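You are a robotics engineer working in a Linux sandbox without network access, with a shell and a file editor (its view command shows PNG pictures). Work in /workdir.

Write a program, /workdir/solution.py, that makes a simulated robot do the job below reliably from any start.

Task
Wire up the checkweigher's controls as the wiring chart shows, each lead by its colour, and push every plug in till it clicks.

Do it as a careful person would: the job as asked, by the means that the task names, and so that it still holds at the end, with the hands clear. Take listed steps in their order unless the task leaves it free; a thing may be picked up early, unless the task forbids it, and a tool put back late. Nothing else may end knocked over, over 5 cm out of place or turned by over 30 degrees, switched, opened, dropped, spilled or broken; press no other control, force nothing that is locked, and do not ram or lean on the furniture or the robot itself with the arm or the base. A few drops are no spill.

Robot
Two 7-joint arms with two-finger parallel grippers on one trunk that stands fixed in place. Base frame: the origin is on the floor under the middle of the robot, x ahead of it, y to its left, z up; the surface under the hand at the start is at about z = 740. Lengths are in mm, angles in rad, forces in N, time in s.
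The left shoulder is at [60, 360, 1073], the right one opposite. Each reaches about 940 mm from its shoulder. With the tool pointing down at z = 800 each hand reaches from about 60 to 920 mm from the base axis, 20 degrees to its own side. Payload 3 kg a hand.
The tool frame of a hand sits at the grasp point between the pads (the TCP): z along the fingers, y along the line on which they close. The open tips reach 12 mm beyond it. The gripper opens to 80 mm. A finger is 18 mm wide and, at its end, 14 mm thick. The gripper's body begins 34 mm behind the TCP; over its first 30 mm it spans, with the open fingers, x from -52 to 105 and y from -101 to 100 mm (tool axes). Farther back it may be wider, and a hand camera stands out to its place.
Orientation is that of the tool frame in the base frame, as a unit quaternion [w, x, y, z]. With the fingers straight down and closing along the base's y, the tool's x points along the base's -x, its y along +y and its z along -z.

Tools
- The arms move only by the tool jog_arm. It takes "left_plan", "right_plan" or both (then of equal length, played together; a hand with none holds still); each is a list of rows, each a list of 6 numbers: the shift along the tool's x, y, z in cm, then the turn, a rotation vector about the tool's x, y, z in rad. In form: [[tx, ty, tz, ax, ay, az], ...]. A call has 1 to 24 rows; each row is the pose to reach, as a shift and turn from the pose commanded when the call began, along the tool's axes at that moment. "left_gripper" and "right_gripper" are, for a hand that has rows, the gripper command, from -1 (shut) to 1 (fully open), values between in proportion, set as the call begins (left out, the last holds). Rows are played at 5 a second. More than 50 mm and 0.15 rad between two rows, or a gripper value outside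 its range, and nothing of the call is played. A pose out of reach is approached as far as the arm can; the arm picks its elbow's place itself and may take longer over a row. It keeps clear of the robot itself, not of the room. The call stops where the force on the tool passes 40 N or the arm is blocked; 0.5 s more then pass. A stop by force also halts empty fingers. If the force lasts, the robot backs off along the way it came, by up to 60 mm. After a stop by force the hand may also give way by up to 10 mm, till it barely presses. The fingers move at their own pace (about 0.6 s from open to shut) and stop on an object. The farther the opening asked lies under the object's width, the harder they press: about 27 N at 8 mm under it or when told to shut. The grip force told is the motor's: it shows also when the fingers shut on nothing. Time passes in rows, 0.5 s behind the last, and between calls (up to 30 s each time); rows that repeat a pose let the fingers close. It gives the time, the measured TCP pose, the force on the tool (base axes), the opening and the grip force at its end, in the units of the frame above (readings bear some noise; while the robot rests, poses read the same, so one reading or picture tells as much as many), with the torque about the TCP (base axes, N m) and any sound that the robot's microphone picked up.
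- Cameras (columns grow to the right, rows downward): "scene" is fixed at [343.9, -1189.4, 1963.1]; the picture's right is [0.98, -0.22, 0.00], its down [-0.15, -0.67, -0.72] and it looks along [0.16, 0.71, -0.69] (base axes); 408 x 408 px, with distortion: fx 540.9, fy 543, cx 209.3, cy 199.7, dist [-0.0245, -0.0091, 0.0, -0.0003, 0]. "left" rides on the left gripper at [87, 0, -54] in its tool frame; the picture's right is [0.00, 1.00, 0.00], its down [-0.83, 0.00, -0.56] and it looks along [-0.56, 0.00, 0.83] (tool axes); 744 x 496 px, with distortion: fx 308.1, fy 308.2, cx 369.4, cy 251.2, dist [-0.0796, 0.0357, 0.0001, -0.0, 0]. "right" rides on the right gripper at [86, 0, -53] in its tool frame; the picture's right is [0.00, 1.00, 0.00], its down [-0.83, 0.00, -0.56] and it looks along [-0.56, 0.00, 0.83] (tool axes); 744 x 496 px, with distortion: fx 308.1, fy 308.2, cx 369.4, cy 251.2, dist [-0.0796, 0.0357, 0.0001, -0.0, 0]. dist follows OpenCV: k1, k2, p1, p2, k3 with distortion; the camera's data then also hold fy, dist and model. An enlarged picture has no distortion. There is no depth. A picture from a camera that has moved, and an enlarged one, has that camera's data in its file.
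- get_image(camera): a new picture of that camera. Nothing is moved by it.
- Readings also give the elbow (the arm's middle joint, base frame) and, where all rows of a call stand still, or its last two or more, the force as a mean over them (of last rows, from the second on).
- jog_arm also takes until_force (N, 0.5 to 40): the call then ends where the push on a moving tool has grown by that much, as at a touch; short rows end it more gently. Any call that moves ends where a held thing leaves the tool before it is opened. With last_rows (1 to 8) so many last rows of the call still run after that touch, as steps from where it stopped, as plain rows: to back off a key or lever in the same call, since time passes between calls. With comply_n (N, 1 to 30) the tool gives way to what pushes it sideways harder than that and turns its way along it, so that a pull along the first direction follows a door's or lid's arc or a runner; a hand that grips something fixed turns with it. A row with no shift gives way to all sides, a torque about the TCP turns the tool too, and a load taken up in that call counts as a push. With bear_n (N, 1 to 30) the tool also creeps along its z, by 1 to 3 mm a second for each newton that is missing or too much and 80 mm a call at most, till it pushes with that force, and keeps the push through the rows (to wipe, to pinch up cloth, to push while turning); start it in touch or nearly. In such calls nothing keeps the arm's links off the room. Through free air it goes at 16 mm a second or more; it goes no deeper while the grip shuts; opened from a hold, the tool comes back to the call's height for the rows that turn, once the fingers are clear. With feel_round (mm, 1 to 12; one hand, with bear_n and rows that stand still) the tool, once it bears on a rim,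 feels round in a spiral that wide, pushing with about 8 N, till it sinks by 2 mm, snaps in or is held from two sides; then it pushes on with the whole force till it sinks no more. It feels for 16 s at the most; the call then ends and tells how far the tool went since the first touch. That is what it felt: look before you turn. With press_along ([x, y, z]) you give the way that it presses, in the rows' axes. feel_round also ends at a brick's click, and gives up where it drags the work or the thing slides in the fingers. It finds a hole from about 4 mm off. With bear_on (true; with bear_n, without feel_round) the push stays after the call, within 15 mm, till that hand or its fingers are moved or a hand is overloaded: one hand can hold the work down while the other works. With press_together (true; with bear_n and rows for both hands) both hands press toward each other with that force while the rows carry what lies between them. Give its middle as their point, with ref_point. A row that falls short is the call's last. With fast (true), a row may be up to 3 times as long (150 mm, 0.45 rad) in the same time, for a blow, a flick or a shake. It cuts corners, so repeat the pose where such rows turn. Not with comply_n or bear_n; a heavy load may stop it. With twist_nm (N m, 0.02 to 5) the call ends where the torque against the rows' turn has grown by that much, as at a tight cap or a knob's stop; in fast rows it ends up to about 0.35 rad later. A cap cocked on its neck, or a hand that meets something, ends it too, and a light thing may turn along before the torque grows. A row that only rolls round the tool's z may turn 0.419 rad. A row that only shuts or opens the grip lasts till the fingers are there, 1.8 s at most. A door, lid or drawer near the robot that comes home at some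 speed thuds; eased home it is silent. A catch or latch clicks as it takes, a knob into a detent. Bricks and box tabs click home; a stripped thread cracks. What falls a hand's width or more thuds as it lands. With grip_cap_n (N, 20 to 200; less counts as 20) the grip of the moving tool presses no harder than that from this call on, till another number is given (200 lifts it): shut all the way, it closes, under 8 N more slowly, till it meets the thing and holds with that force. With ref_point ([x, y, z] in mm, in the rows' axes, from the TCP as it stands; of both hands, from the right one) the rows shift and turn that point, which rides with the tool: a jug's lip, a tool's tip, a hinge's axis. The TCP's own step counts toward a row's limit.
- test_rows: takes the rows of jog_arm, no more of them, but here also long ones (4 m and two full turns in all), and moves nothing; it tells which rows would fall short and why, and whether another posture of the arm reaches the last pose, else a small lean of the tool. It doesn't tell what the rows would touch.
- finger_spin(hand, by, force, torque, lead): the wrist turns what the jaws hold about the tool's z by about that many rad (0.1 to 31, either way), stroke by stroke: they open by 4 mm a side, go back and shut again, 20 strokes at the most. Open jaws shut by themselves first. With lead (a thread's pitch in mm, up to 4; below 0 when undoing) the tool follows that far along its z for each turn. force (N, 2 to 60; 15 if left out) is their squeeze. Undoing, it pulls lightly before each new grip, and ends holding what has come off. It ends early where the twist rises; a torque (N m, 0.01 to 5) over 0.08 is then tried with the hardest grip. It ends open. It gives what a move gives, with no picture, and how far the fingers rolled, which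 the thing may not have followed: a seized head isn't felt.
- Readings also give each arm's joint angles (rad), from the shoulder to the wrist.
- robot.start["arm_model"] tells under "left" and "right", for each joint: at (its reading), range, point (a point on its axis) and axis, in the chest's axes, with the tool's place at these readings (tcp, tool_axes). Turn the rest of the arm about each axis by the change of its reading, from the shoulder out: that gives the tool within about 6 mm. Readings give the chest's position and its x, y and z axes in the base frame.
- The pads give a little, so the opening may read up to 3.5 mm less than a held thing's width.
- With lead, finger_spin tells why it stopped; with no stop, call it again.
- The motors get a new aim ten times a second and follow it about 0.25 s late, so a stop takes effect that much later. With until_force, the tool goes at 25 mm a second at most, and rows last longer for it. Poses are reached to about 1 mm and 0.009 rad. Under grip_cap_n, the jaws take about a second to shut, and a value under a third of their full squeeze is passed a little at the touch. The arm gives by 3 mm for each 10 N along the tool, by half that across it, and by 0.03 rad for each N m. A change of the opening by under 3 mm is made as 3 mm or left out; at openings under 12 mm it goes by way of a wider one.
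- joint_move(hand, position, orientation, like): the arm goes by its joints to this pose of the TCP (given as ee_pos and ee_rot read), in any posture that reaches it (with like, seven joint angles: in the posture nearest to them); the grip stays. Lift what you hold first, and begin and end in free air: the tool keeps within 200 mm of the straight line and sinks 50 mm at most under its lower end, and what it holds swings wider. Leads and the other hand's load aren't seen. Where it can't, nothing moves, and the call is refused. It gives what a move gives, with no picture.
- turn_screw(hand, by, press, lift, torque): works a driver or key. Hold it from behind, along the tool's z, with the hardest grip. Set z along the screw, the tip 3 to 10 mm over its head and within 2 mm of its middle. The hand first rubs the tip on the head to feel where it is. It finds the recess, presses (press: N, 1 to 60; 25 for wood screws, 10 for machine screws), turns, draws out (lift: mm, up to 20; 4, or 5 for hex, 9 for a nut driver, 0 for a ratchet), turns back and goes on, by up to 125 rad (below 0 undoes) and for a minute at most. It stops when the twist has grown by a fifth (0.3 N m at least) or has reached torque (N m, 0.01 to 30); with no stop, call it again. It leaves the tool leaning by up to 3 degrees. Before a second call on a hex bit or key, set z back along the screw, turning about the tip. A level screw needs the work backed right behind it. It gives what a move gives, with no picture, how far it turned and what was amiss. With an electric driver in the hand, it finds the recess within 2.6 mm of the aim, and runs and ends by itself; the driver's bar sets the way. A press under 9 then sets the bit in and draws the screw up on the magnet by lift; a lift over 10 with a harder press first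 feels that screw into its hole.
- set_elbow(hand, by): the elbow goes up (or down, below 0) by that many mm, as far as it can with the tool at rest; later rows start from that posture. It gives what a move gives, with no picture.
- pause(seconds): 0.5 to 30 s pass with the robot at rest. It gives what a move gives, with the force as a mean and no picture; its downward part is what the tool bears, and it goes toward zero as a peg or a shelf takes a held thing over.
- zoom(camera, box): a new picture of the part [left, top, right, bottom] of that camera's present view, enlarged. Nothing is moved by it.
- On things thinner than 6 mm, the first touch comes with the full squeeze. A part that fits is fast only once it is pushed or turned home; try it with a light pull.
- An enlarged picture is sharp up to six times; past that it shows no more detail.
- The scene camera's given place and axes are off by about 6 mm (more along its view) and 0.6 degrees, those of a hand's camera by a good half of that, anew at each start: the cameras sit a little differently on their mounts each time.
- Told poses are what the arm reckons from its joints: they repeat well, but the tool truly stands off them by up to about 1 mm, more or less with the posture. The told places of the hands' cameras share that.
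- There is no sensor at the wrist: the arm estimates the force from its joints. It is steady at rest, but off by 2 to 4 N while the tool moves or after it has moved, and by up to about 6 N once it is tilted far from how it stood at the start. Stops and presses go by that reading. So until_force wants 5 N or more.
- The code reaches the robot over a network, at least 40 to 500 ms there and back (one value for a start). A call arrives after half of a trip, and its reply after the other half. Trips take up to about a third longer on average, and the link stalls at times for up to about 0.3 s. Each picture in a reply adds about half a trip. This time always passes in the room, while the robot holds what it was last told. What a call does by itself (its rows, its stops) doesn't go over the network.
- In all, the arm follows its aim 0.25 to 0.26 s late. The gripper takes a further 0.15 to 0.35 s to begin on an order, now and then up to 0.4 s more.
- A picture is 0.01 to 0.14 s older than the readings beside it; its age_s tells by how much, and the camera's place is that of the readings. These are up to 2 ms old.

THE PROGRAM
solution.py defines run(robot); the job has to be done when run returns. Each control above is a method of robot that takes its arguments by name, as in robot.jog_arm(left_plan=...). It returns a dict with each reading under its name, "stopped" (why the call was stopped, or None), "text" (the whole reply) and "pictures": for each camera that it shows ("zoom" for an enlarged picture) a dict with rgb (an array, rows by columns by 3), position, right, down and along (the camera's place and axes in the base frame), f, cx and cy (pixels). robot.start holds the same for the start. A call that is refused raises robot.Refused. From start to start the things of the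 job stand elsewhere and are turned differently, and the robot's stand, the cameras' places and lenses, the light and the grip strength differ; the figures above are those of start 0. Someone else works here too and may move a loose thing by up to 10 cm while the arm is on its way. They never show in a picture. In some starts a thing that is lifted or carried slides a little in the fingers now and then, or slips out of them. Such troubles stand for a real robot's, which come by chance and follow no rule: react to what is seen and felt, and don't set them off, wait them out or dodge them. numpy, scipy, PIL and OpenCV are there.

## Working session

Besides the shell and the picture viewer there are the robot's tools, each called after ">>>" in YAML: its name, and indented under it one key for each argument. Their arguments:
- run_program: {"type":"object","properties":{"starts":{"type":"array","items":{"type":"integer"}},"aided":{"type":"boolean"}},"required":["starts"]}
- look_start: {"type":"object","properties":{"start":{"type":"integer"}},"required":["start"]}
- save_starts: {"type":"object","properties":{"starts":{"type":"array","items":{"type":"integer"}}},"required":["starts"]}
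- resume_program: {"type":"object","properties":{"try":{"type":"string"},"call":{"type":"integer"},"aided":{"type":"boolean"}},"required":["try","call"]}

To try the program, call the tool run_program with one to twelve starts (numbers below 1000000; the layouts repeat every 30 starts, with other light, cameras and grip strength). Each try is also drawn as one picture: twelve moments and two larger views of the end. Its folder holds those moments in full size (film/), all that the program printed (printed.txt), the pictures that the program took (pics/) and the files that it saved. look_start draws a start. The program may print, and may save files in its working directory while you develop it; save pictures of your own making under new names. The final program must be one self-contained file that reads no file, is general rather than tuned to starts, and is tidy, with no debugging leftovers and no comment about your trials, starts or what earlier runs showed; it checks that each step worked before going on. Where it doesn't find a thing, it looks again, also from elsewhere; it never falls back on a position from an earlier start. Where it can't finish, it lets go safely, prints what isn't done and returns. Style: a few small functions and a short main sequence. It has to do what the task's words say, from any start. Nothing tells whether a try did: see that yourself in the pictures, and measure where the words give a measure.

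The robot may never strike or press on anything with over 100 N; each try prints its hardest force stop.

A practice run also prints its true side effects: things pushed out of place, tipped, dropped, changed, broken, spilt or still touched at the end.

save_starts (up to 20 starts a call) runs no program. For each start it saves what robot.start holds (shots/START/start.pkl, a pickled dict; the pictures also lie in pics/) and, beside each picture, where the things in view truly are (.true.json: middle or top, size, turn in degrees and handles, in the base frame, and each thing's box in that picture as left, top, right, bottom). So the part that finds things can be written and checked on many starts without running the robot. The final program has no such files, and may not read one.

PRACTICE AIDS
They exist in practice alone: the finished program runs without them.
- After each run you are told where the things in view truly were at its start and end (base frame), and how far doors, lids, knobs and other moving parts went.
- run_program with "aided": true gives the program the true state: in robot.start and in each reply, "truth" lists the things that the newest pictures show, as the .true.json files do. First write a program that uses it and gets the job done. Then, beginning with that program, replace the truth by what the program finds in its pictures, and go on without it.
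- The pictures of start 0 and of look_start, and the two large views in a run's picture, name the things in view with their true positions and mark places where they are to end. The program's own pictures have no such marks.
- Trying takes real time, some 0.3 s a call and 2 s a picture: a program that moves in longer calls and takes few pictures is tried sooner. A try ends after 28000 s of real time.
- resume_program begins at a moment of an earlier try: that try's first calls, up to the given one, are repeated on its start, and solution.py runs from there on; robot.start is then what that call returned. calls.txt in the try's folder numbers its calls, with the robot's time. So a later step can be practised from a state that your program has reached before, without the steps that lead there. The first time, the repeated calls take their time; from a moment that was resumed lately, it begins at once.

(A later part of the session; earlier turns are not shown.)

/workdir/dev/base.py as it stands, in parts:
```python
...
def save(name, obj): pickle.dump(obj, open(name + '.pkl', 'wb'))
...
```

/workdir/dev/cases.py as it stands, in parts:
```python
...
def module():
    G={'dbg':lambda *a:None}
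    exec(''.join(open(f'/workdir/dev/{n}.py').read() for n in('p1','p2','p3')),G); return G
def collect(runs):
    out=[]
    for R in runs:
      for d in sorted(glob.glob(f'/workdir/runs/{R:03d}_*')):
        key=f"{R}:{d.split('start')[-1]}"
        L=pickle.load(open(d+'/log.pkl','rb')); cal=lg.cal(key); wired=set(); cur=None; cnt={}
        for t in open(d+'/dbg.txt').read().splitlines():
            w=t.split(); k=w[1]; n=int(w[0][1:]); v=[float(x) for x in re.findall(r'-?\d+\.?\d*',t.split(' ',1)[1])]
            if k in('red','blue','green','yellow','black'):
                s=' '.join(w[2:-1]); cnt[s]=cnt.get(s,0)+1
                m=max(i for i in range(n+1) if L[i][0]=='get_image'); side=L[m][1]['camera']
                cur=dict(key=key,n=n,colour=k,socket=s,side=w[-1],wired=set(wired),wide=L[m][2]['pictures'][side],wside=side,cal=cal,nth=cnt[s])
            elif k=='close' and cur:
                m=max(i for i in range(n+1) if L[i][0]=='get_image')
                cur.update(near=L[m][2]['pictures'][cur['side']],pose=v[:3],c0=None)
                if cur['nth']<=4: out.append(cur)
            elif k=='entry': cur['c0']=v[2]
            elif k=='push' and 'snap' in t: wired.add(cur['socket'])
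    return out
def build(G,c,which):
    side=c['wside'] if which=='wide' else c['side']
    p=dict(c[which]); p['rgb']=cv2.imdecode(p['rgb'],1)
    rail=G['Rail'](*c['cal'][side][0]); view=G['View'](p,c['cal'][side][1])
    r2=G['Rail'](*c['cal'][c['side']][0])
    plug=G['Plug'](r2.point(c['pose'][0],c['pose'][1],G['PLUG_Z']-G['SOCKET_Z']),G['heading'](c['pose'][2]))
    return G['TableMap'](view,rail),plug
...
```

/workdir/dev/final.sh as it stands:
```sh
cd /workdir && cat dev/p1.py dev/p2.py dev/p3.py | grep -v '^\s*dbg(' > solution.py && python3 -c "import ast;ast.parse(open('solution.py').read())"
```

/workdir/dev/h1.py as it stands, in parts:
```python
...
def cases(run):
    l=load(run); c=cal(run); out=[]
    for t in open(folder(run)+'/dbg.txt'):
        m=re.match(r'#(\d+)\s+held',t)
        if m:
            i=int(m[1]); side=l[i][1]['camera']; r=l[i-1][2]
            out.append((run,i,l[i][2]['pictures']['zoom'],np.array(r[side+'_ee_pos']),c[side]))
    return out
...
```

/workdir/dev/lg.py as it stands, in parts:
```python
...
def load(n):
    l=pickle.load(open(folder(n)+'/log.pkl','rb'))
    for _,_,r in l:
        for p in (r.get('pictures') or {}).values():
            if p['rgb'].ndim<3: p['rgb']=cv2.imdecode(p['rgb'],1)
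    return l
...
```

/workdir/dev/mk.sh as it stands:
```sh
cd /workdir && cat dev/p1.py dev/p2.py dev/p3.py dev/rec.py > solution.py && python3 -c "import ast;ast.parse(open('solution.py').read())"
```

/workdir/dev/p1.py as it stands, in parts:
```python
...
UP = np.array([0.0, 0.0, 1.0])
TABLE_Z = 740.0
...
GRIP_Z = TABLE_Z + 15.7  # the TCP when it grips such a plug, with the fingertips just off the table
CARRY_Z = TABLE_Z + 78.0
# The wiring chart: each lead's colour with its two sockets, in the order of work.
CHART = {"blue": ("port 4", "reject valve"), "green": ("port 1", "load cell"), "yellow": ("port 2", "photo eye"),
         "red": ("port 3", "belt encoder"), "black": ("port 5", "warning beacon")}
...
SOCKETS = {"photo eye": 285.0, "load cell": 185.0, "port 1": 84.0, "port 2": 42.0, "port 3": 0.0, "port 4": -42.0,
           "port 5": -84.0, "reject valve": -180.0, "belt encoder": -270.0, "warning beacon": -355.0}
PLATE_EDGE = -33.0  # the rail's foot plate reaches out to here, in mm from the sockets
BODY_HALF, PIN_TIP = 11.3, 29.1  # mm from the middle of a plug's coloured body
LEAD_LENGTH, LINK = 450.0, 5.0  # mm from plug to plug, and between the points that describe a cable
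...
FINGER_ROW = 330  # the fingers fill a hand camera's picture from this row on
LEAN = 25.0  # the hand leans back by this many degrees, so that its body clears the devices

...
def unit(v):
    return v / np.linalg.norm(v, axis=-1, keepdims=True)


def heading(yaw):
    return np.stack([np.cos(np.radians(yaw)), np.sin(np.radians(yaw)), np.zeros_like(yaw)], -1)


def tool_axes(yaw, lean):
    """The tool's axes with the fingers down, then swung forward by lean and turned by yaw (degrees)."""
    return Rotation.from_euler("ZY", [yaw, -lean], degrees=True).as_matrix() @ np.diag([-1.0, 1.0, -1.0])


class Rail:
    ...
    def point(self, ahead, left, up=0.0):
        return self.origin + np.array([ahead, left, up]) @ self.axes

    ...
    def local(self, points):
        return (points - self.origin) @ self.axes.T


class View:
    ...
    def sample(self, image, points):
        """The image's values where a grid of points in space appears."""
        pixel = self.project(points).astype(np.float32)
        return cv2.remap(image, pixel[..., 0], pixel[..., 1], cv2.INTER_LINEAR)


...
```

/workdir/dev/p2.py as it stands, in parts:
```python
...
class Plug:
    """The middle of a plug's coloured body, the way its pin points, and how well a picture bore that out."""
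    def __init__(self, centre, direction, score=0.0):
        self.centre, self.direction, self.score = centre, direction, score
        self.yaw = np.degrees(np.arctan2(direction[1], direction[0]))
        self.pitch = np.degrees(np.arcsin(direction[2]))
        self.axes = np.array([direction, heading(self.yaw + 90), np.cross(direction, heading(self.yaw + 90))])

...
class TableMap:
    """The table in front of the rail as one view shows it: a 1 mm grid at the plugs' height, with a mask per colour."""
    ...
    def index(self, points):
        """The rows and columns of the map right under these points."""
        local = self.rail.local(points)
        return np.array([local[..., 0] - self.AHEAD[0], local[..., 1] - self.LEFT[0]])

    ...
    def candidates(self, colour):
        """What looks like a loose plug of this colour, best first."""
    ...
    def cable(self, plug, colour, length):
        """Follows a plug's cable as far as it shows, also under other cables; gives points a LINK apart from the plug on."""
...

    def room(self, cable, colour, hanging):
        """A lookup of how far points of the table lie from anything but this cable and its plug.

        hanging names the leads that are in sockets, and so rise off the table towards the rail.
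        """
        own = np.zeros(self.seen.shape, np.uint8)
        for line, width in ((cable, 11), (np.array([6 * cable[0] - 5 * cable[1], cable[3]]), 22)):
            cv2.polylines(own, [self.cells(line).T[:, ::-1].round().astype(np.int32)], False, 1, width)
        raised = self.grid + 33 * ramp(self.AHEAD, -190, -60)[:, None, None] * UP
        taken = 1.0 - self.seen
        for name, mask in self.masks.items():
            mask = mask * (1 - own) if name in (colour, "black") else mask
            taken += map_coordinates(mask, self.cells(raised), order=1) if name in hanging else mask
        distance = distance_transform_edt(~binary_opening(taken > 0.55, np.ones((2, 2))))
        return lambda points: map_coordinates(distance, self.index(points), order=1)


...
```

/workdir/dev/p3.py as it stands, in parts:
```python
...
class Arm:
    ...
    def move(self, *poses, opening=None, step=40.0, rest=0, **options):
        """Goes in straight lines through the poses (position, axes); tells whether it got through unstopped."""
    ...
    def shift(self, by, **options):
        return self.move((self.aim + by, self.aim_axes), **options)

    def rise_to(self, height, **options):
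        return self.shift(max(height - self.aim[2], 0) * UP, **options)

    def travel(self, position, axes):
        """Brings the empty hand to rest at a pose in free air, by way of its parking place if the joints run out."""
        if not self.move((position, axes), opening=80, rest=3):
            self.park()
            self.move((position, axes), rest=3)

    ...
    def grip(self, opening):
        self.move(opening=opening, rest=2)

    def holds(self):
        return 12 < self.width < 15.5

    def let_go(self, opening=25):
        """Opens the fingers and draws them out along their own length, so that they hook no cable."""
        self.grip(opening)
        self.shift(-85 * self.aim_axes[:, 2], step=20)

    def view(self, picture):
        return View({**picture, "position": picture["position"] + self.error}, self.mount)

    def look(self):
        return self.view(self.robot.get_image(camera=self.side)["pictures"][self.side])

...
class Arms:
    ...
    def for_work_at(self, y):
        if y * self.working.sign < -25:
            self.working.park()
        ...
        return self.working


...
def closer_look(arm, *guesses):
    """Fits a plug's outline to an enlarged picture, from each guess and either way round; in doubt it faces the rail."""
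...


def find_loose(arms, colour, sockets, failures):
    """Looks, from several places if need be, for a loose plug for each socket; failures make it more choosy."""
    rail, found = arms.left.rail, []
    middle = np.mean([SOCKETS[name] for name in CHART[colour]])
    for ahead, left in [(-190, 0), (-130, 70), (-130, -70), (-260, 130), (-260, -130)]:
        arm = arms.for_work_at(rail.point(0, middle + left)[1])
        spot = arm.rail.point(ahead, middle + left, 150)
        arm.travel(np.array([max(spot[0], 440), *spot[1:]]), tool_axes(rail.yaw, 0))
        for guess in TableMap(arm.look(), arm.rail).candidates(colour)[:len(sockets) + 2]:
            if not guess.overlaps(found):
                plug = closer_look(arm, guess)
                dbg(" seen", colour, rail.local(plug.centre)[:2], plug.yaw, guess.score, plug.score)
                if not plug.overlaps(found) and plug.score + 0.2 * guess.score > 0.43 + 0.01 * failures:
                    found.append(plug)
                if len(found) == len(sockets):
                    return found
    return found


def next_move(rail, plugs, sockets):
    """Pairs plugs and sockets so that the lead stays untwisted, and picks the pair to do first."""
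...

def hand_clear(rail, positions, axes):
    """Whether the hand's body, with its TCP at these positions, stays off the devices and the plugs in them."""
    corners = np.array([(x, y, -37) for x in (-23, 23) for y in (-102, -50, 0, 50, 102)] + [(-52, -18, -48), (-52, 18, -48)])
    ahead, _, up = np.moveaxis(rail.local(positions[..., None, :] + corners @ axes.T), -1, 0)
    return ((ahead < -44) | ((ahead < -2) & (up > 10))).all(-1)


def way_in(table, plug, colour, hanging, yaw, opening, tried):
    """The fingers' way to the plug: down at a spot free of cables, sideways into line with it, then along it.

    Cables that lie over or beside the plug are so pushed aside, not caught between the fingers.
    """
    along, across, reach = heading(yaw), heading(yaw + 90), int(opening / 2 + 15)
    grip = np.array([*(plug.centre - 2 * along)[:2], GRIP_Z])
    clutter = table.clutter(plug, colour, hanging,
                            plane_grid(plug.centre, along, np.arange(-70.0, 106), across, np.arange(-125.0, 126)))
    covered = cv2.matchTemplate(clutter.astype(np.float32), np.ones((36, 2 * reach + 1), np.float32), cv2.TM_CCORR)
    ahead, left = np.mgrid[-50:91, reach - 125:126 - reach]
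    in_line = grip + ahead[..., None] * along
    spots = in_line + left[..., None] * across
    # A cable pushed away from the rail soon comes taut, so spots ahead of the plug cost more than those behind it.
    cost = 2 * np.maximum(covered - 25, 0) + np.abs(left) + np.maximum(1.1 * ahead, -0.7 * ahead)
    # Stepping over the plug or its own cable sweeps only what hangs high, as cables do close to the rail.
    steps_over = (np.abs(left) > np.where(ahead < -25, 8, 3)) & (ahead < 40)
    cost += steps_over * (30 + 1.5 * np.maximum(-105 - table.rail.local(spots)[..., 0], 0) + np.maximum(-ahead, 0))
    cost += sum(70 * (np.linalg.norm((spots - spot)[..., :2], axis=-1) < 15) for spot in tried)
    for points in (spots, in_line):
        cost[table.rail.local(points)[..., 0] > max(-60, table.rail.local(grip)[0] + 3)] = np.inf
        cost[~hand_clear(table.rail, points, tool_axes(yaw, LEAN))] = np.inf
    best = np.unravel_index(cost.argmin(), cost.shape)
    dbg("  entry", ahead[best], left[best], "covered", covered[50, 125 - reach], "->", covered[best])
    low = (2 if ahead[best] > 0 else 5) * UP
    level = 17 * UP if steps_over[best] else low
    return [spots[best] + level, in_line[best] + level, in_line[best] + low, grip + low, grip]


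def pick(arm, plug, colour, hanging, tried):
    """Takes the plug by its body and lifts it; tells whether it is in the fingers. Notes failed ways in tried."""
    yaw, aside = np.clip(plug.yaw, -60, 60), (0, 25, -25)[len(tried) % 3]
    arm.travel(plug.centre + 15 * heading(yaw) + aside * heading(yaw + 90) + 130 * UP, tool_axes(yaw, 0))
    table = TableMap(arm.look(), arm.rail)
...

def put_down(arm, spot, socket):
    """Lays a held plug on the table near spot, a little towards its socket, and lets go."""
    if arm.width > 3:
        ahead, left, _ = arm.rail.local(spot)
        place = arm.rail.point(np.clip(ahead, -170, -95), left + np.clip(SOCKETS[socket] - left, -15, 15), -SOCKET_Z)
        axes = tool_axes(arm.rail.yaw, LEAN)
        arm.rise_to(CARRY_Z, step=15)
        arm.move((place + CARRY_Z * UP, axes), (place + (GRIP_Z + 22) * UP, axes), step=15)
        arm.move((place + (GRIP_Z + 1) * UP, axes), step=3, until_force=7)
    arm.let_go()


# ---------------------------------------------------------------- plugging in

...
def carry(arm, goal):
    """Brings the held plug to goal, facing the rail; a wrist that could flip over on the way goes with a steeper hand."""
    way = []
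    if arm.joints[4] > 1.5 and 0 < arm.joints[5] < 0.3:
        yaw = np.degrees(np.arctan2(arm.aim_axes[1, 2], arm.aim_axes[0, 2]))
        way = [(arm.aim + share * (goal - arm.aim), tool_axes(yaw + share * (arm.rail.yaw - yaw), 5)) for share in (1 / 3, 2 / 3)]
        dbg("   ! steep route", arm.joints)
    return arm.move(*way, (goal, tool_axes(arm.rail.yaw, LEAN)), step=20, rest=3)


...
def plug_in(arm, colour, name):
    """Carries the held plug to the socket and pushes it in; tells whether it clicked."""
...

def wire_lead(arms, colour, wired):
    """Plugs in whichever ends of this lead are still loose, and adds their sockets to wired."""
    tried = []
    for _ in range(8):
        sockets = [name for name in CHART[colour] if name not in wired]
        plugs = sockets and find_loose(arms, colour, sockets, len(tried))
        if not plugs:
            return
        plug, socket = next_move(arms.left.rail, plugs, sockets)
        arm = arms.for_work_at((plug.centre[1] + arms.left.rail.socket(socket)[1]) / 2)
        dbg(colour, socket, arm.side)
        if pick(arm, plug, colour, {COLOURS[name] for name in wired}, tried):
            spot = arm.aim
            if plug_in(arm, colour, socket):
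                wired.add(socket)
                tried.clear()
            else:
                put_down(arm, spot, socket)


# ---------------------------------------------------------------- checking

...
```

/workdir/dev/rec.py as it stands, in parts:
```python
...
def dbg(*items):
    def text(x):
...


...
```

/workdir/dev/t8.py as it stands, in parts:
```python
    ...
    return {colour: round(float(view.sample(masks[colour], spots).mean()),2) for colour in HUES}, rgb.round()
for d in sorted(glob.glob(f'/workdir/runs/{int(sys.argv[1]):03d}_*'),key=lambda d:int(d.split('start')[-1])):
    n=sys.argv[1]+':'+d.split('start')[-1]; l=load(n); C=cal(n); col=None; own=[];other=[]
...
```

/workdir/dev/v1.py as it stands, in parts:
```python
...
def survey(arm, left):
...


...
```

View /workdir/v/a.png

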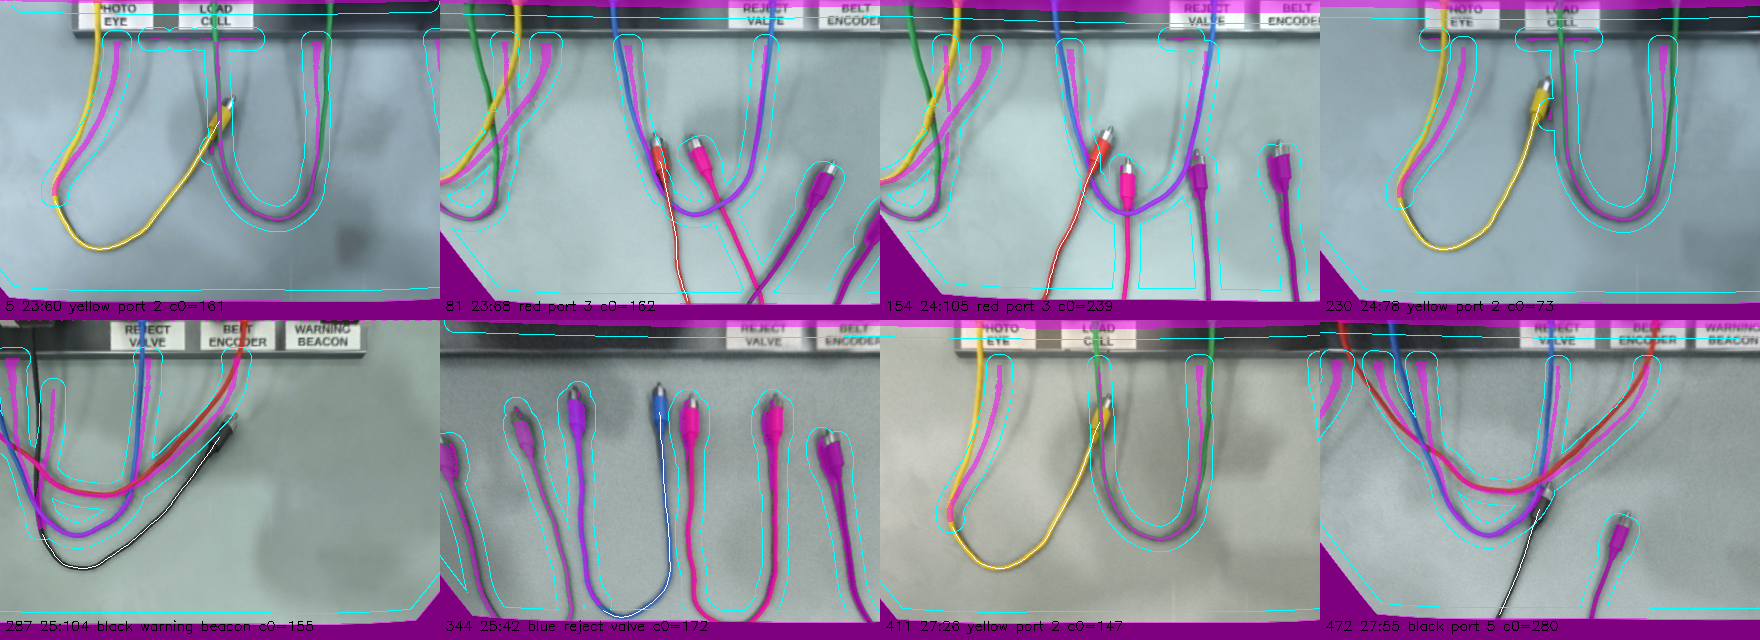

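```bash
cd /workdir && python3 dev/st.py 23 24 25 27 | head -22; cat > dev/t14.py <<'E'
import sys,pickle,numpy as np,cv2
sys.path.insert(0,'/workdir/dev')
import cases
G=cases.module()
C=pickle.load(open('/workdir/dev/cases.pkl','rb'))
out=[]
for i,c in enumerate(C):
    if c['c0'] is None: continue
    T,plug=cases.build(G,c,'near')
    hanging={G['COLOURS'][n] for n in c['wired']}
    cab=T.cable(plug,c['colour'],70)
    room=T.room(cab,c['colour'],hanging)
    g=plug.centre-2*plug.direction
    r=room(g+np.array([-14,-7,0,7,14])[:,None]*plug.axes[1])
    out.append((i,c['c0'],r.min(),r[2],c['nth']))
out=np.array(out); np.save('dev/rooms.npy',out)
for lo,hi in [(0,1),(1,4),(4,6),(6,8),(8,10),(10,12),(12,15),(15,20),(20,999)]:
    s=out[(out[:,2]>=lo)&(out[:,2]<hi)&(out[:,4]==1)]
    print(lo,hi,len(s),np.percentile(s[:,1],[10,50,90]).round() if len(s) else '')
E
time python3 dev/t14.py
```

```text
all first tries                    n= 476 ok=0.916 fails=40 pops=3
clear (c0<25)                      n= 324 ok=0.985 fails=5 pops=0
direct, covered                    n=  31 ok=0.968 fails=1 pops=0
from ahead, in line                n=  17 ok=0.882 fails=2 pops=0
from ahead, side<=30               n=  13 ok=0.692 fails=4 pops=0
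from ahead, side>30                n=   5 ok=0.000 fails=5 pops=3
from behind in line                n=  73 ok=0.767 fails=17 pops=0
step over                          n=  13 ok=0.538 fails=6 pops=0
later tries                        n= 132 ok=0.288 fails=94 pops=2
blue                               n=  96 ok=0.990 fails=1 pops=0
   cluttered                       n=   4 ok=1.000 fails=0 pops=0
green                              n=  95 ok=0.926 fails=7 pops=0
   cluttered                       n=  14 ok=0.571 fails=6 pops=0
yellow                             n=  95 ok=0.926 fails=7 pops=0
   cluttered                       n=  37 ok=0.838 fails=6 pops=0
red                                n=  95 ok=0.821 fails=17 pops=3
   cluttered                       n=  59 ok=0.729 fails=16 pops=3
black                              n=  95 ok=0.916 fails=8 pops=0
   cluttered                       n=  38 ok=0.816 fails=7 pops=0
{'run': '023_start62', 'n': '#89', 'colour': 'green', 'pop': False, 'ahead': -97.3, 'left': -83.7, 'yaw': -37.68, 'ea': -17.0, 'el': 0.0, 'c0': 204.57, 'c1': 25.26, 'width': 13.3, 'dz': 6.8, 'held': [0.6, -1.5, -5.0, -5.56, 0.43, 13.3]}
{'run': '023_start62', 'n': '#149', 'colour': 'yellow', 'pop': False, 'ahead': -97.8, 'left': 189.6, 'yaw': -19.79, 'ea': 0.0, 'el': 26.0, 'c0': 147.01, 'c1': 21.87, 'width': 13.6, 'dz': 3.3, 'held': [0.7, -1.5, -3.3, -0.18, 0.52, 13.6]}
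{'run': '023_start63', 'n': '#99', 'colour': 'green', 'pop': False, 'ahead': -111.3, 'left': -82.1, 'yaw': -40.15, 'ea': -19.0, 'el': -3.0, 'c0': 182.15, 'c1': 22.89, 'width': 12.9, 'dz': 6.1, 'held': [-0.6, -1.0, -4.9, -5.1, 0.47, 12.9]}
0 1 71 [141. 167. 412.]
1 4 32 [132. 158. 187.]
4 6 11 [ 78. 154. 205.]
6 8 14 [ 56. 148. 311.]
8 10 3 [ 85.  87. 189.]
10 12 16 [ 33.  82. 202.]
12 15 14 [ 2. 14. 86.]
15 20 20 [ 0.  0. 33.]
20 999 295 [0. 0. 0.]
real	3m28.611s
user	3m13.880s
sys	0m10.090s
```

```bash
cd /workdir && python3 - <<'E'
import re
p1=open('dev/p1.py').read()
p1=p1.replace('''def tool_axes(yaw, lean):
    """The tool's axes with the fingers down, then swung forward by lean and turned by yaw (degrees)."""
    return Rotation.from_euler("ZY", [yaw, -lean], degrees=True).as_matrix() @ np.diag([-1.0, 1.0, -1.0])
''','''def yaw_of(direction):
    return np.degrees(np.arctan2(direction[..., 1], direction[..., 0]))


def tool_axes(yaw, lean):
    """The tool's axes with the fingers down, then swung forward by lean and turned by yaw (degrees)."""
    angles = np.stack(np.broadcast_arrays(yaw, -lean), -1)
    return Rotation.from_euler("ZY", angles, degrees=True).as_matrix() @ np.diag([-1.0, 1.0, -1.0])
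''')
p1=p1.replace('''CARRY_Z = TABLE_Z + 78.0
''','''PINCH_Z = TABLE_Z + 11.7  # the TCP when upright fingers pinch a cable that lies on the table
CARRY_Z = TABLE_Z + 78.0
''')
open('dev/p1.py','w').write(p1)
p2=open('dev/p2.py').read()
p2=p2.replace('''        self.yaw = np.degrees(np.arctan2(direction[1], direction[0]))
        self.pitch = np.degrees(np.arcsin(direction[2]))
''','''        self.yaw, self.pitch = yaw_of(direction), np.degrees(np.arcsin(direction[2]))
''')
p2=p2.replace('''        """A lookup of how far points of the table lie from anything but this cable and its plug.
''','''        """A lookup of how far the fingers, at given centres and yaws, stay from anything but this cable and its plug.
''')
p2=p2.replace('''        return lambda points: map_coordinates(distance, self.index(points), order=1)
''','''        return lambda centres, yaws: map_coordinates(
            distance, self.index(np.array([centres + side * heading(yaws + 90) for side in (-14, 0, 14)])), order=1).min(0)
''')
open('dev/p2.py','w').write(p2)
p3=open('dev/p3.py').read()
a=p3.index('def hand_clear'); b=p3.index('def put_down')
new='''def hand_clear(rail, positions, axes):
    """Whether the hand's body, with its TCP at these positions, stays off the devices and the plugs in them."""
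    corners = np.array([(x, y, -37) for x in (-23, 23) for y in (-102, -50, 0, 50, 102)] + [(-52, -18, -48), (-52, 18, -48)])
    ahead, _, up = np.moveaxis(rail.local(positions[..., None, :] + corners @ axes.swapaxes(-1, -2)), -1, 0)
    return ((ahead < -44) | ((ahead < -2) & (up > 10))).all(-1)


def inspect(arm, plug, colour, wired, setbacks):
    """Looks at a plug from close by; gives it anew, with the yaw at which to grip it, or None if it lies too badly."""
    yaw, aside = np.clip(plug.yaw, -60, 60), (0, 25, -25)[setbacks % 3]
    arm.travel(plug.centre + 15 * heading(yaw) + aside * heading(yaw + 90) + 130 * UP, tool_axes(yaw, 0))
    table = TableMap(arm.look(), arm.rail)
    plug = closer_look(arm, plug, *[p for p in table.candidates(colour) if np.linalg.norm(p.centre - plug.centre) < 14])
    room = table.room(table.cable(plug, colour, 70), colour, wired)
    dbg("  close", arm.rail.local(plug.centre)[:2], plug.yaw, plug.score, "room", room(plug.centre - 2 * plug.direction, plug.yaw))
    for yaw in plug.yaw - np.sign(plug.yaw) * np.arange(0, min(21 + 4 * setbacks, 41), 10):
        if (plug.score > 0.28 and abs(yaw) < 80 and room(plug.centre - 2 * plug.direction, yaw) > 10 - 2 * setbacks
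                and hand_clear(arm.rail, at_height(plug.centre, GRIP_Z), tool_axes(yaw, LEAN))):
            return plug, yaw
    return plug, None


def reach_down(arm, spot, axes, opening, slack):
    """Lowers the open fingers to spot and shuts them, unless something stops them more than slack (mm) above it."""
    arm.move((spot + 85 * UP, axes), (spot + 30 * UP, axes), opening=opening, step=25)
    if arm.move((spot + 5 * UP, axes), step=4, until_force=7):
        arm.move((spot, axes), step=2, until_force=7)
    if np.linalg.norm((arm.position - spot)[:2]) < 5 and arm.position[2] < spot[2] + slack:
        arm.grip(0)
    dbg("  grasp", arm.position - spot, arm.width, arm.force)


def pick(arm, plug, yaw):
    """Takes the plug by its body and lifts it; tells whether it is in the fingers."""
    opening = 23 + 0.55 * abs(yaw - plug.yaw)
    reach_down(arm, at_height(plug.centre - 2 * heading(yaw), GRIP_Z), tool_axes(yaw, LEAN), opening, 11)
    if not arm.holds():
        arm.let_go(opening)
        return False
    # Back first, which draws the plug's nose from under any cable before it is lifted.
    arm.move(*[(arm.aim + up * UP - back * heading(yaw), arm.aim_axes) for back, up in [(0, 4), (22, 4), (22, 20)]], step=8)
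    arm.rise_to(CARRY_Z, step=15)
    return True


'''
p3=p3[:a]+new+p3[b:]
a=p3.index('# ---------------------------------------------------------------- plugging in')
tow='''# ---------------------------------------------------------------- freeing a plug that lies badly

def trailed(cable, goals):
    """Draws the cable's last point to each goal; gives the plug's place and yaw then, and how the cable turned there."""
    knots = cable[np.linspace(len(cable) - 1, 0, len(cable) // 7 + 1).round().astype(int)]
    chain = np.repeat(knots[:, None], len(goals), 1)
    for share in np.linspace(0.1, 1, 10):
        chain[0] = knots[0] + share * (goals - knots[0])
        for k, link in enumerate(np.linalg.norm(np.diff(knots, axis=0), axis=1)):
            chain[k + 1] = chain[k] + link * unit(chain[k + 1] - chain[k])
    turn = yaw_of(chain[1] - chain[0]) - yaw_of(knots[1] - knots[0])
    return chain[-1], yaw_of(chain[-1] - chain[-2]), (turn + 180) % 360 - 180


def plan_tow(rail, cable, room, seated):
    """The hand's poses for pinching a cable and for drawing it so that its plug comes to lie free; or None.

    seated holds the socket of the lead's other end if that is plugged in, since the cable must stay slack.
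    """
    def over(value, limit):
        return np.maximum(value - limit, 0)

    lengths, swings = np.mgrid[30:151:10, -90:91:10].reshape(2, -1)
    best = (np.inf, None)
    for k in range(8, len(cable) - 2, 2):
        along = yaw_of(cable[k - 2] - cable[k + 2])
        goals = cable[k] - lengths[:, None] * heading(along + swings)
        plugs, facings, turns = trailed(cable[:k + 1], goals)
        yaw = np.clip((along + 90) % 180 - 90, -75, 75)
        way, yaws = np.linspace(cable[k], goals, 12), np.linspace(yaw, np.clip(yaw + turns, -75, 75), 12)
        from_shoulder = np.hypot(plugs[:, 0] - SHOULDER[0], np.abs(plugs[:, 1]) - SHOULDER[1])
        cost = (0.1 * lengths + 0.1 * np.abs(swings) + 0.3 * k + 3 * over(26, room(plugs, facings))
                + 8 * over(13, room(cable[k], yaw)) + 8 * over(6, room(way, yaws)).sum(0)
                + over(np.abs(facings - rail.yaw), 25) + over(rail.local(plugs)[:, 0], -90)
                + 2 * over(415, np.minimum(from_shoulder, plugs[:, 0])))
        for end in (0, -1):
            cost[(way[end, :, 0] < 330) | ~hand_clear(rail, at_height(way[end], PINCH_Z), tool_axes(yaws[end], 0))] = np.inf
        for name in seated:
            cost[np.linalg.norm(goals - rail.point(-45, SOCKETS[name]), axis=1) > LEAD_LENGTH - k * LINK - 60] = np.inf
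        i = cost.argmin()
        if cost[i] < best[0]:
            best = (cost[i], [(at_height(way[end, i], PINCH_Z), tool_axes(yaws[end, i], 0)) for end in (0, -1)])
            dbg("PLAN", cost[i], k * LINK, lengths[i], swings[i], rail.local(plugs[i])[:2], facings[i], room(plugs, facings)[i], room(cable[k], yaw), room(way, yaws)[:, i].min())
    return best[1]


def tow(arm, plug, colour, wired):
    """Draws a plug to a free part of the table by its cable. A plug that is None is traced from the lead's seated end."""
    rail, seated = arm.rail, [name for name in CHART[colour] if name in wired]
    start = plug or Plug(rail.point(-50, SOCKETS[seated[0]]), rail.axes[0])
    ahead, left, _ = rail.local(start.centre)
    table = survey(arm, min(ahead - 110, -190), (3 * left + lead_middle(colour)) / 4, 170)
    cable = table.cable(start, colour, 260) if plug else table.cable(start, colour, LEAD_LENGTH - 30)[::-1]
    plan = plan_tow(rail, cable[:52], table.room(cable[:52], colour, wired), seated)
    dbg("  tow", plug is not None, len(cable) * LINK, plan and rail.local(plan[0][0])[:2], plan and rail.local(plan[1][0])[:2])
    if plan:
        (pinch, axes), (goal, goal_axes) = plan
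        reach_down(arm, pinch, axes, 18, 3)
        if arm.width < 7:
            arm.shift(3 * UP)
            arm.move((goal + 3 * UP, goal_axes), step=5, until_force=7)
            dbg("  towed", arm.position - goal, arm.width, arm.force)
        arm.let_go(18)


'''
p3=p3[:a]+tow+p3[a:]
p3=p3.replace('''def find_loose(arms, colour, sockets, failures):
    """Looks, from several places if need be, for a loose plug for each socket; failures make it more choosy."""
    rail, found = arms.left.rail, []
    middle = np.mean([SOCKETS[name] for name in CHART[colour]])
    for ahead, left in [(-190, 0), (-130, 70), (-130, -70), (-260, 130), (-260, -130)]:
        arm = arms.for_work_at(rail.point(0, middle + left)[1])
        spot = arm.rail.point(ahead, middle + left, 150)
        arm.travel(np.array([max(spot[0], 440), *spot[1:]]), tool_axes(rail.yaw, 0))
        for guess in TableMap(arm.look(), arm.rail).candidates(colour)[:len(sockets) + 2]:
''','''def survey(arm, ahead, left, up):
    """The table as seen with the hand at this place in the rail's frame, or as near as the arm comfortably gets."""
    spot = arm.rail.point(ahead, left, up)
    arm.travel(np.array([max(spot[0], 440), *spot[1:]]), tool_axes(arm.rail.yaw, 0))
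    return TableMap(arm.look(), arm.rail)


def find_loose(arms, colour, sockets, setbacks):
    """Looks, from several places if need be, for a loose plug for each socket; setbacks make it more choosy."""
    rail, found = arms.left.rail, []
    for ahead, left in [(-190, 0), (-130, 70), (-130, -70), (-260, 130), (-260, -130)]:
        arm = arms.for_work_at(rail.point(0, MIDDLES[colour] + left)[1])
        for guess in survey(arm, ahead, MIDDLES[colour] + left, 150).candidates(colour)[:len(sockets) + 2]:
''').replace('0.43 + 0.01 * failures','0.43 + 0.01 * setbacks').replace('lead_middle(colour)','MIDDLES[colour]')
a=p3.index('def wire_lead'); b=p3.index('# ---------------------------------------------------------------- checking')
p3=p3[:a]+'''def wire_end(arms, colour, wired, setbacks):
    """One attempt at a loose end of this lead; gives the socket it went into, or None if it is still loose."""
    rail, sockets = arms.left.rail, [name for name in CHART[colour] if name not in wired]
    plugs = find_loose(arms, colour, sockets, setbacks)
    if not plugs:
        if len(sockets) == 1:
            tow(arms.for_work_at(rail.point(0, MIDDLES[colour])[1]), None, colour, wired)
        return None
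    plug, socket = next_move(rail, plugs, sockets)
    arm = arms.for_work_at((plug.centre[1] + rail.socket(socket)[1]) / 2)
    dbg(colour, socket, arm.side)
    plug, yaw = inspect(arm, plug, colour, wired, setbacks)
    if yaw is None or setbacks % 4 == 3:
        tow(arm, plug, colour, wired)
    elif pick(arm, plug, yaw):
        spot = arm.aim
        if plug_in(arm, colour, socket):
            return socket
        put_down(arm, spot, socket)
    return None


def wire_lead(arms, colour, wired):
    """Plugs in whichever ends of this lead are still loose, and adds their sockets to wired."""
    setbacks = 0
    while setbacks < 8 and not wired.issuperset(CHART[colour]):
        socket = wire_end(arms, colour, wired, setbacks)
        setbacks = 0 if socket else setbacks + 1
        if socket:
            wired.add(socket)


'''+p3[b:]
p3=p3.replace("yaw = np.degrees(np.arctan2(arm.aim_axes[1, 2], arm.aim_axes[0, 2]))","yaw = yaw_of(arm.aim_axes[:, 2])")
open('dev/p3.py','w').write(p3)
p1=open('dev/p1.py').read()
p1=p1.replace('''PLATE_EDGE =''','''MIDDLES = {colour: (SOCKETS[one] + SOCKETS[other]) / 2 for colour, (one, other) in CHART.items()}
PLATE_EDGE =''',1)
p1=p1.replace('''LEAN = 25.0''','''SHOULDER = (60.0, 360.0)  # x and y of the left one
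LEAN = 25.0''',1)
p1=p1.replace('''def heading(yaw):''','''def at_height(points, z):
    return points * [1, 1, 0] + z * UP


def heading(yaw):''',1)
open('dev/p1.py','w').write(p1)
p2=open('dev/p2.py').read()
p2=p2.replace("def room(self, cable, colour, hanging):","def room(self, cable, colour, wired):")
p2=p2.replace("        hanging names the leads that are in sockets, and so rise off the table towards the rail.\n","        Leads in the wired sockets rise off the table towards the rail, which shifts them in the picture.\n")
p2=p2.replace("if name in hanging else mask","if wired.intersection(CHART[name]) else mask")
open('dev/p2.py','w').write(p2)
E
cat > dev/t15.py <<'E'
import sys,pickle,numpy as np,cv2,time
sys.path.insert(0,'/workdir/dev')
import cases
G=cases.module()
last=[None]
G['dbg']=lambda *a: last.__setitem__(0,a)
C=pickle.load(open('/workdir/dev/cases.pkl','rb'))
R=np.load('dev/rooms.npy')
sel=[int(r[0]) for r in R if r[2]<10 and r[4]==1]
off=int(sys.argv[1])
ids=[int(a) for a in sys.argv[2:]] or sel[off::len(sel)//12][:12]
ims=[]
for i in ids:
    c=C[i]; T,plug=cases.build(G,c,'wide')
    cab=T.cable(plug,c['colour'],260)
    room=T.room(cab,c['colour'],c['wired'])
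    t=time.time(); last[0]=None
    plan=G['plan_tow'](T.rail,cab,room,[n for n in G['CHART'][c['colour']] if n in c['wired']])
    print(i,c['key'],c['colour'],round(time.time()-t,2),last[0] and [np.round(x,1) for x in last[0][1:]])
    rgb=T.view.sample(T.view.rgb,T.grid).copy()
    px=lambda p: tuple(T.index(p)[::-1].round().astype(int).tolist())
    if plan:
        for p,ax in plan:
            for s in(-1,1):
                q=[p+a*ax[:,0]+s*b*ax[:,1] for a,b in((-9,9),(9,9),(9,23),(-9,23))]
                cv2.polylines(rgb,[np.array([px(x) for x in q])],True,(255,255,255),1)
        cv2.line(rgb,px(plan[0][0]),px(plan[1][0]),(255,255,255),1)
        a=last[0]; pp=T.rail.point(*a[5]); d=G['heading'](a[6])
        cv2.arrowedLine(rgb,px(pp-20*d),px(pp+29*d),(255,0,255),2)
    a,b=T.index(plug.centre).round().astype(int)
    cv2.circle(rgb,(int(b),int(a)),16,(0,255,255),1)
    b=int(np.clip(b,220,1100))
    im=rgb[100:,b-220:b+220][::-1,::-1].copy()
    cv2.putText(im,f"{i} {c['key']} {c['colour']} {c['socket']}",(5,310),0,.45,(255,255,0),1)
    ims.append(im)
while len(ims)%4: ims.append(ims[0]*0)
cv2.imwrite('v/a.png',np.vstack([np.hstack(ims[k:k+4]) for k in range(0,len(ims),4)])[...,::-1])
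E
python3 dev/t15.py 0
```

```text
5 23:60 yellow 0.06 [np.float64(11.0), np.float64(50.0), np.int64(70), np.int64(10), array([-181.9,  212.9]), np.float64(-23.4), np.float64(26.7), np.float64(16.5), np.float64(16.5)]
63 23:65 black 0.06 [np.float64(6.4), np.float64(40.0), np.int64(30), np.int64(10), array([-132., -265.]), np.float64(23.7), np.float64(26.5), np.float64(34.4), np.float64(34.4)]
111 23:71 green 0.07 [np.float64(71.0), np.float64(160.0), np.int64(30), np.int64(80), array([-128.3,  166.9]), np.float64(0.8), np.float64(9.2), np.float64(14.9), np.float64(14.9)]
143 24:102 yellow 0.06 [np.float64(11.6), np.float64(60.0), np.int64(60), np.int64(-20), array([-144.6,  221.2]), np.float64(-22.4), np.float64(26.3), np.float64(16.2), np.float64(16.2)]
200 24:74 black 0.06 [np.float64(15.8), np.float64(80.0), np.int64(80), np.int64(30), array([-191.5, -202.3]), np.float64(-21.2), np.float64(26.5), np.float64(15.7), np.float64(15.7)]
231 24:78 red 0.06 [np.float64(9.0), np.float64(50.0), np.int64(60), np.int64(0), array([-140.2, -212.7]), np.float64(10.5), np.float64(26.5), np.float64(19.1), np.float64(19.1)]
275 25:103 red 0.06 [np.float64(95.4), np.float64(170.0), np.int64(60), np.int64(30), array([-100.6, -186.9]), np.float64(-15.2), np.float64(0.6), np.float64(21.8), np.float64(19.7)]
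303 25:107 green 0.06 [np.float64(28.9), np.float64(100.0), np.int64(130), np.int64(30), array([-195.8,   -7.6]), np.float64(-31.8), np.float64(30.2), np.float64(15.9), np.float64(11.9)]
343 25:35 black 0.06 [np.float64(6.4), np.float64(40.0), np.int64(40), np.int64(0), array([-139.1, -265. ]), np.float64(19.3), np.float64(30.8), np.float64(31.0), np.float64(31.0)]
372 25:68 red 0.03 [np.float64(216.8), np.float64(60.0), np.int64(80), np.int64(-80), array([-149.6, -126.1]), np.float64(-87.9), np.float64(28.4), np.float64(4.8), np.float64(0.0)]
413 27:26 red 0.06 [np.float64(12.7), np.float64(40.0), np.int64(30), np.int64(-10), array([-158.4, -104.8]), np.float64(31.5), np.float64(26.6), np.float64(30.6), np.float64(12.3)]
451 27:52 red 0.05 [np.float64(48.1), np.float64(40.0), np.int64(50), np.int64(-30), array([-161.8, -116.7]), np.float64(-49.2), np.float64(23.7), np.float64(12.2), np.float64(12.2)]
```

View /workdir/v/a.png

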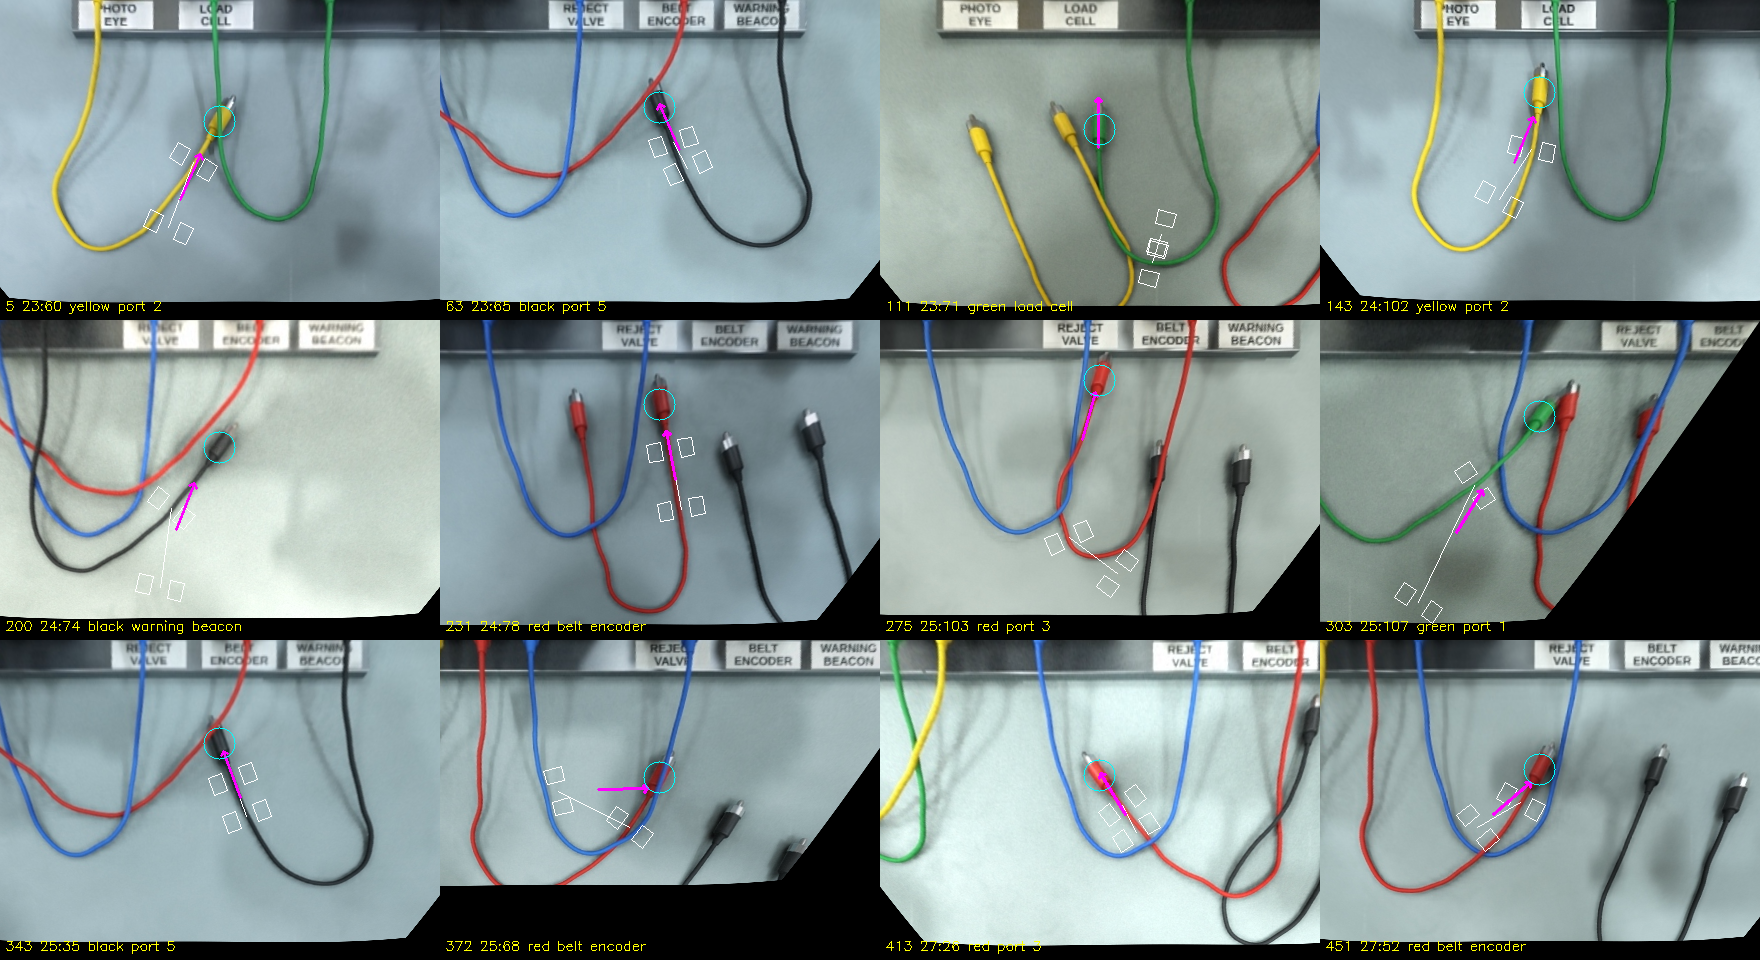

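```bash
cd /workdir && sed -i 's/LEAD_LENGTH - k \* LINK - 60/LEAD_LENGTH - k * LINK - 50/' dev/p3.py && sh dev/mk.sh && python3 -m pyflakes solution.py 2>/dev/null | head; cat > dev/sm.py <<'E'
# summary of runs: python3 dev/sm.py RUN [START...]
import sys,glob,re,numpy as np
for d in sorted(glob.glob(f'/workdir/runs/{int(sys.argv[1]):03d}_*'),key=lambda d:int(d.split('start')[-1])):
    if sys.argv[2:] and d.split('start')[-1] not in sys.argv[2:]: continue
    T=open(d+'/dbg.txt').read().splitlines(); print('=====',d.split('/')[-1],T[-1].split()[0],open(d+'/printed.txt').read()[-600:])
    num=lambda t:[float(x) for x in re.findall(r'-?\d+\.?\d*',re.sub(r'port \d','port',t.split(' ',1)[1]))]
    cur='';plan='';after=False
    for t in T:
        w=t.split(); k=w[1]; v=num(t); odd=False
        if k=='cal': odd=v[-1]>0.15
        elif k=='seen': odd=v[-1]<0.38
        elif k=='close': odd=v[3]<0.38 or abs(v[2])>55 or v[4]<10 or after; after=False
        elif k=='PLAN': plan=t.split(' ',1)[1]; continue
        elif k=='tow': t+=' '+plan; plan=''; odd=after=True
        elif k=='towed': odd=max(map(abs,v[:3]))>2 or not 1.5<v[3]<6 or max(map(abs,v[4:]))>6
        elif k=='grasp': odd=max(map(abs,v[:3]))>1.8 or not (1.5<v[3]<6 if after else 12.5<v[3]<14.5) or max(map(abs,v[4:]))>6
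        elif k=='held': odd=abs(v[0])>2.5 or abs(v[1])>2.2 or abs(v[2])>1.8 or abs(v[3])>2.5 or v[4]<0.42
        elif k=='before': odd=max(abs(v[1]),abs(v[2]))>1.2
        elif k=='push': odd='snap' not in t or v[3]<-30
        elif k=='check': odd=v[0]<-0.7 or v[0]>0.9 or v[-1]<0.33
        elif k=='sight': odd='None' in t or max(map(abs,v[1:4]))>1.8
        elif k=='!': odd=True
        else: cur=' '.join(w[1:]); continue
        if odd: print(t[:170],' <'+cur+'>' if k not in('seen','check','cal','tow') else '')
E
```

```text
(no output)
```

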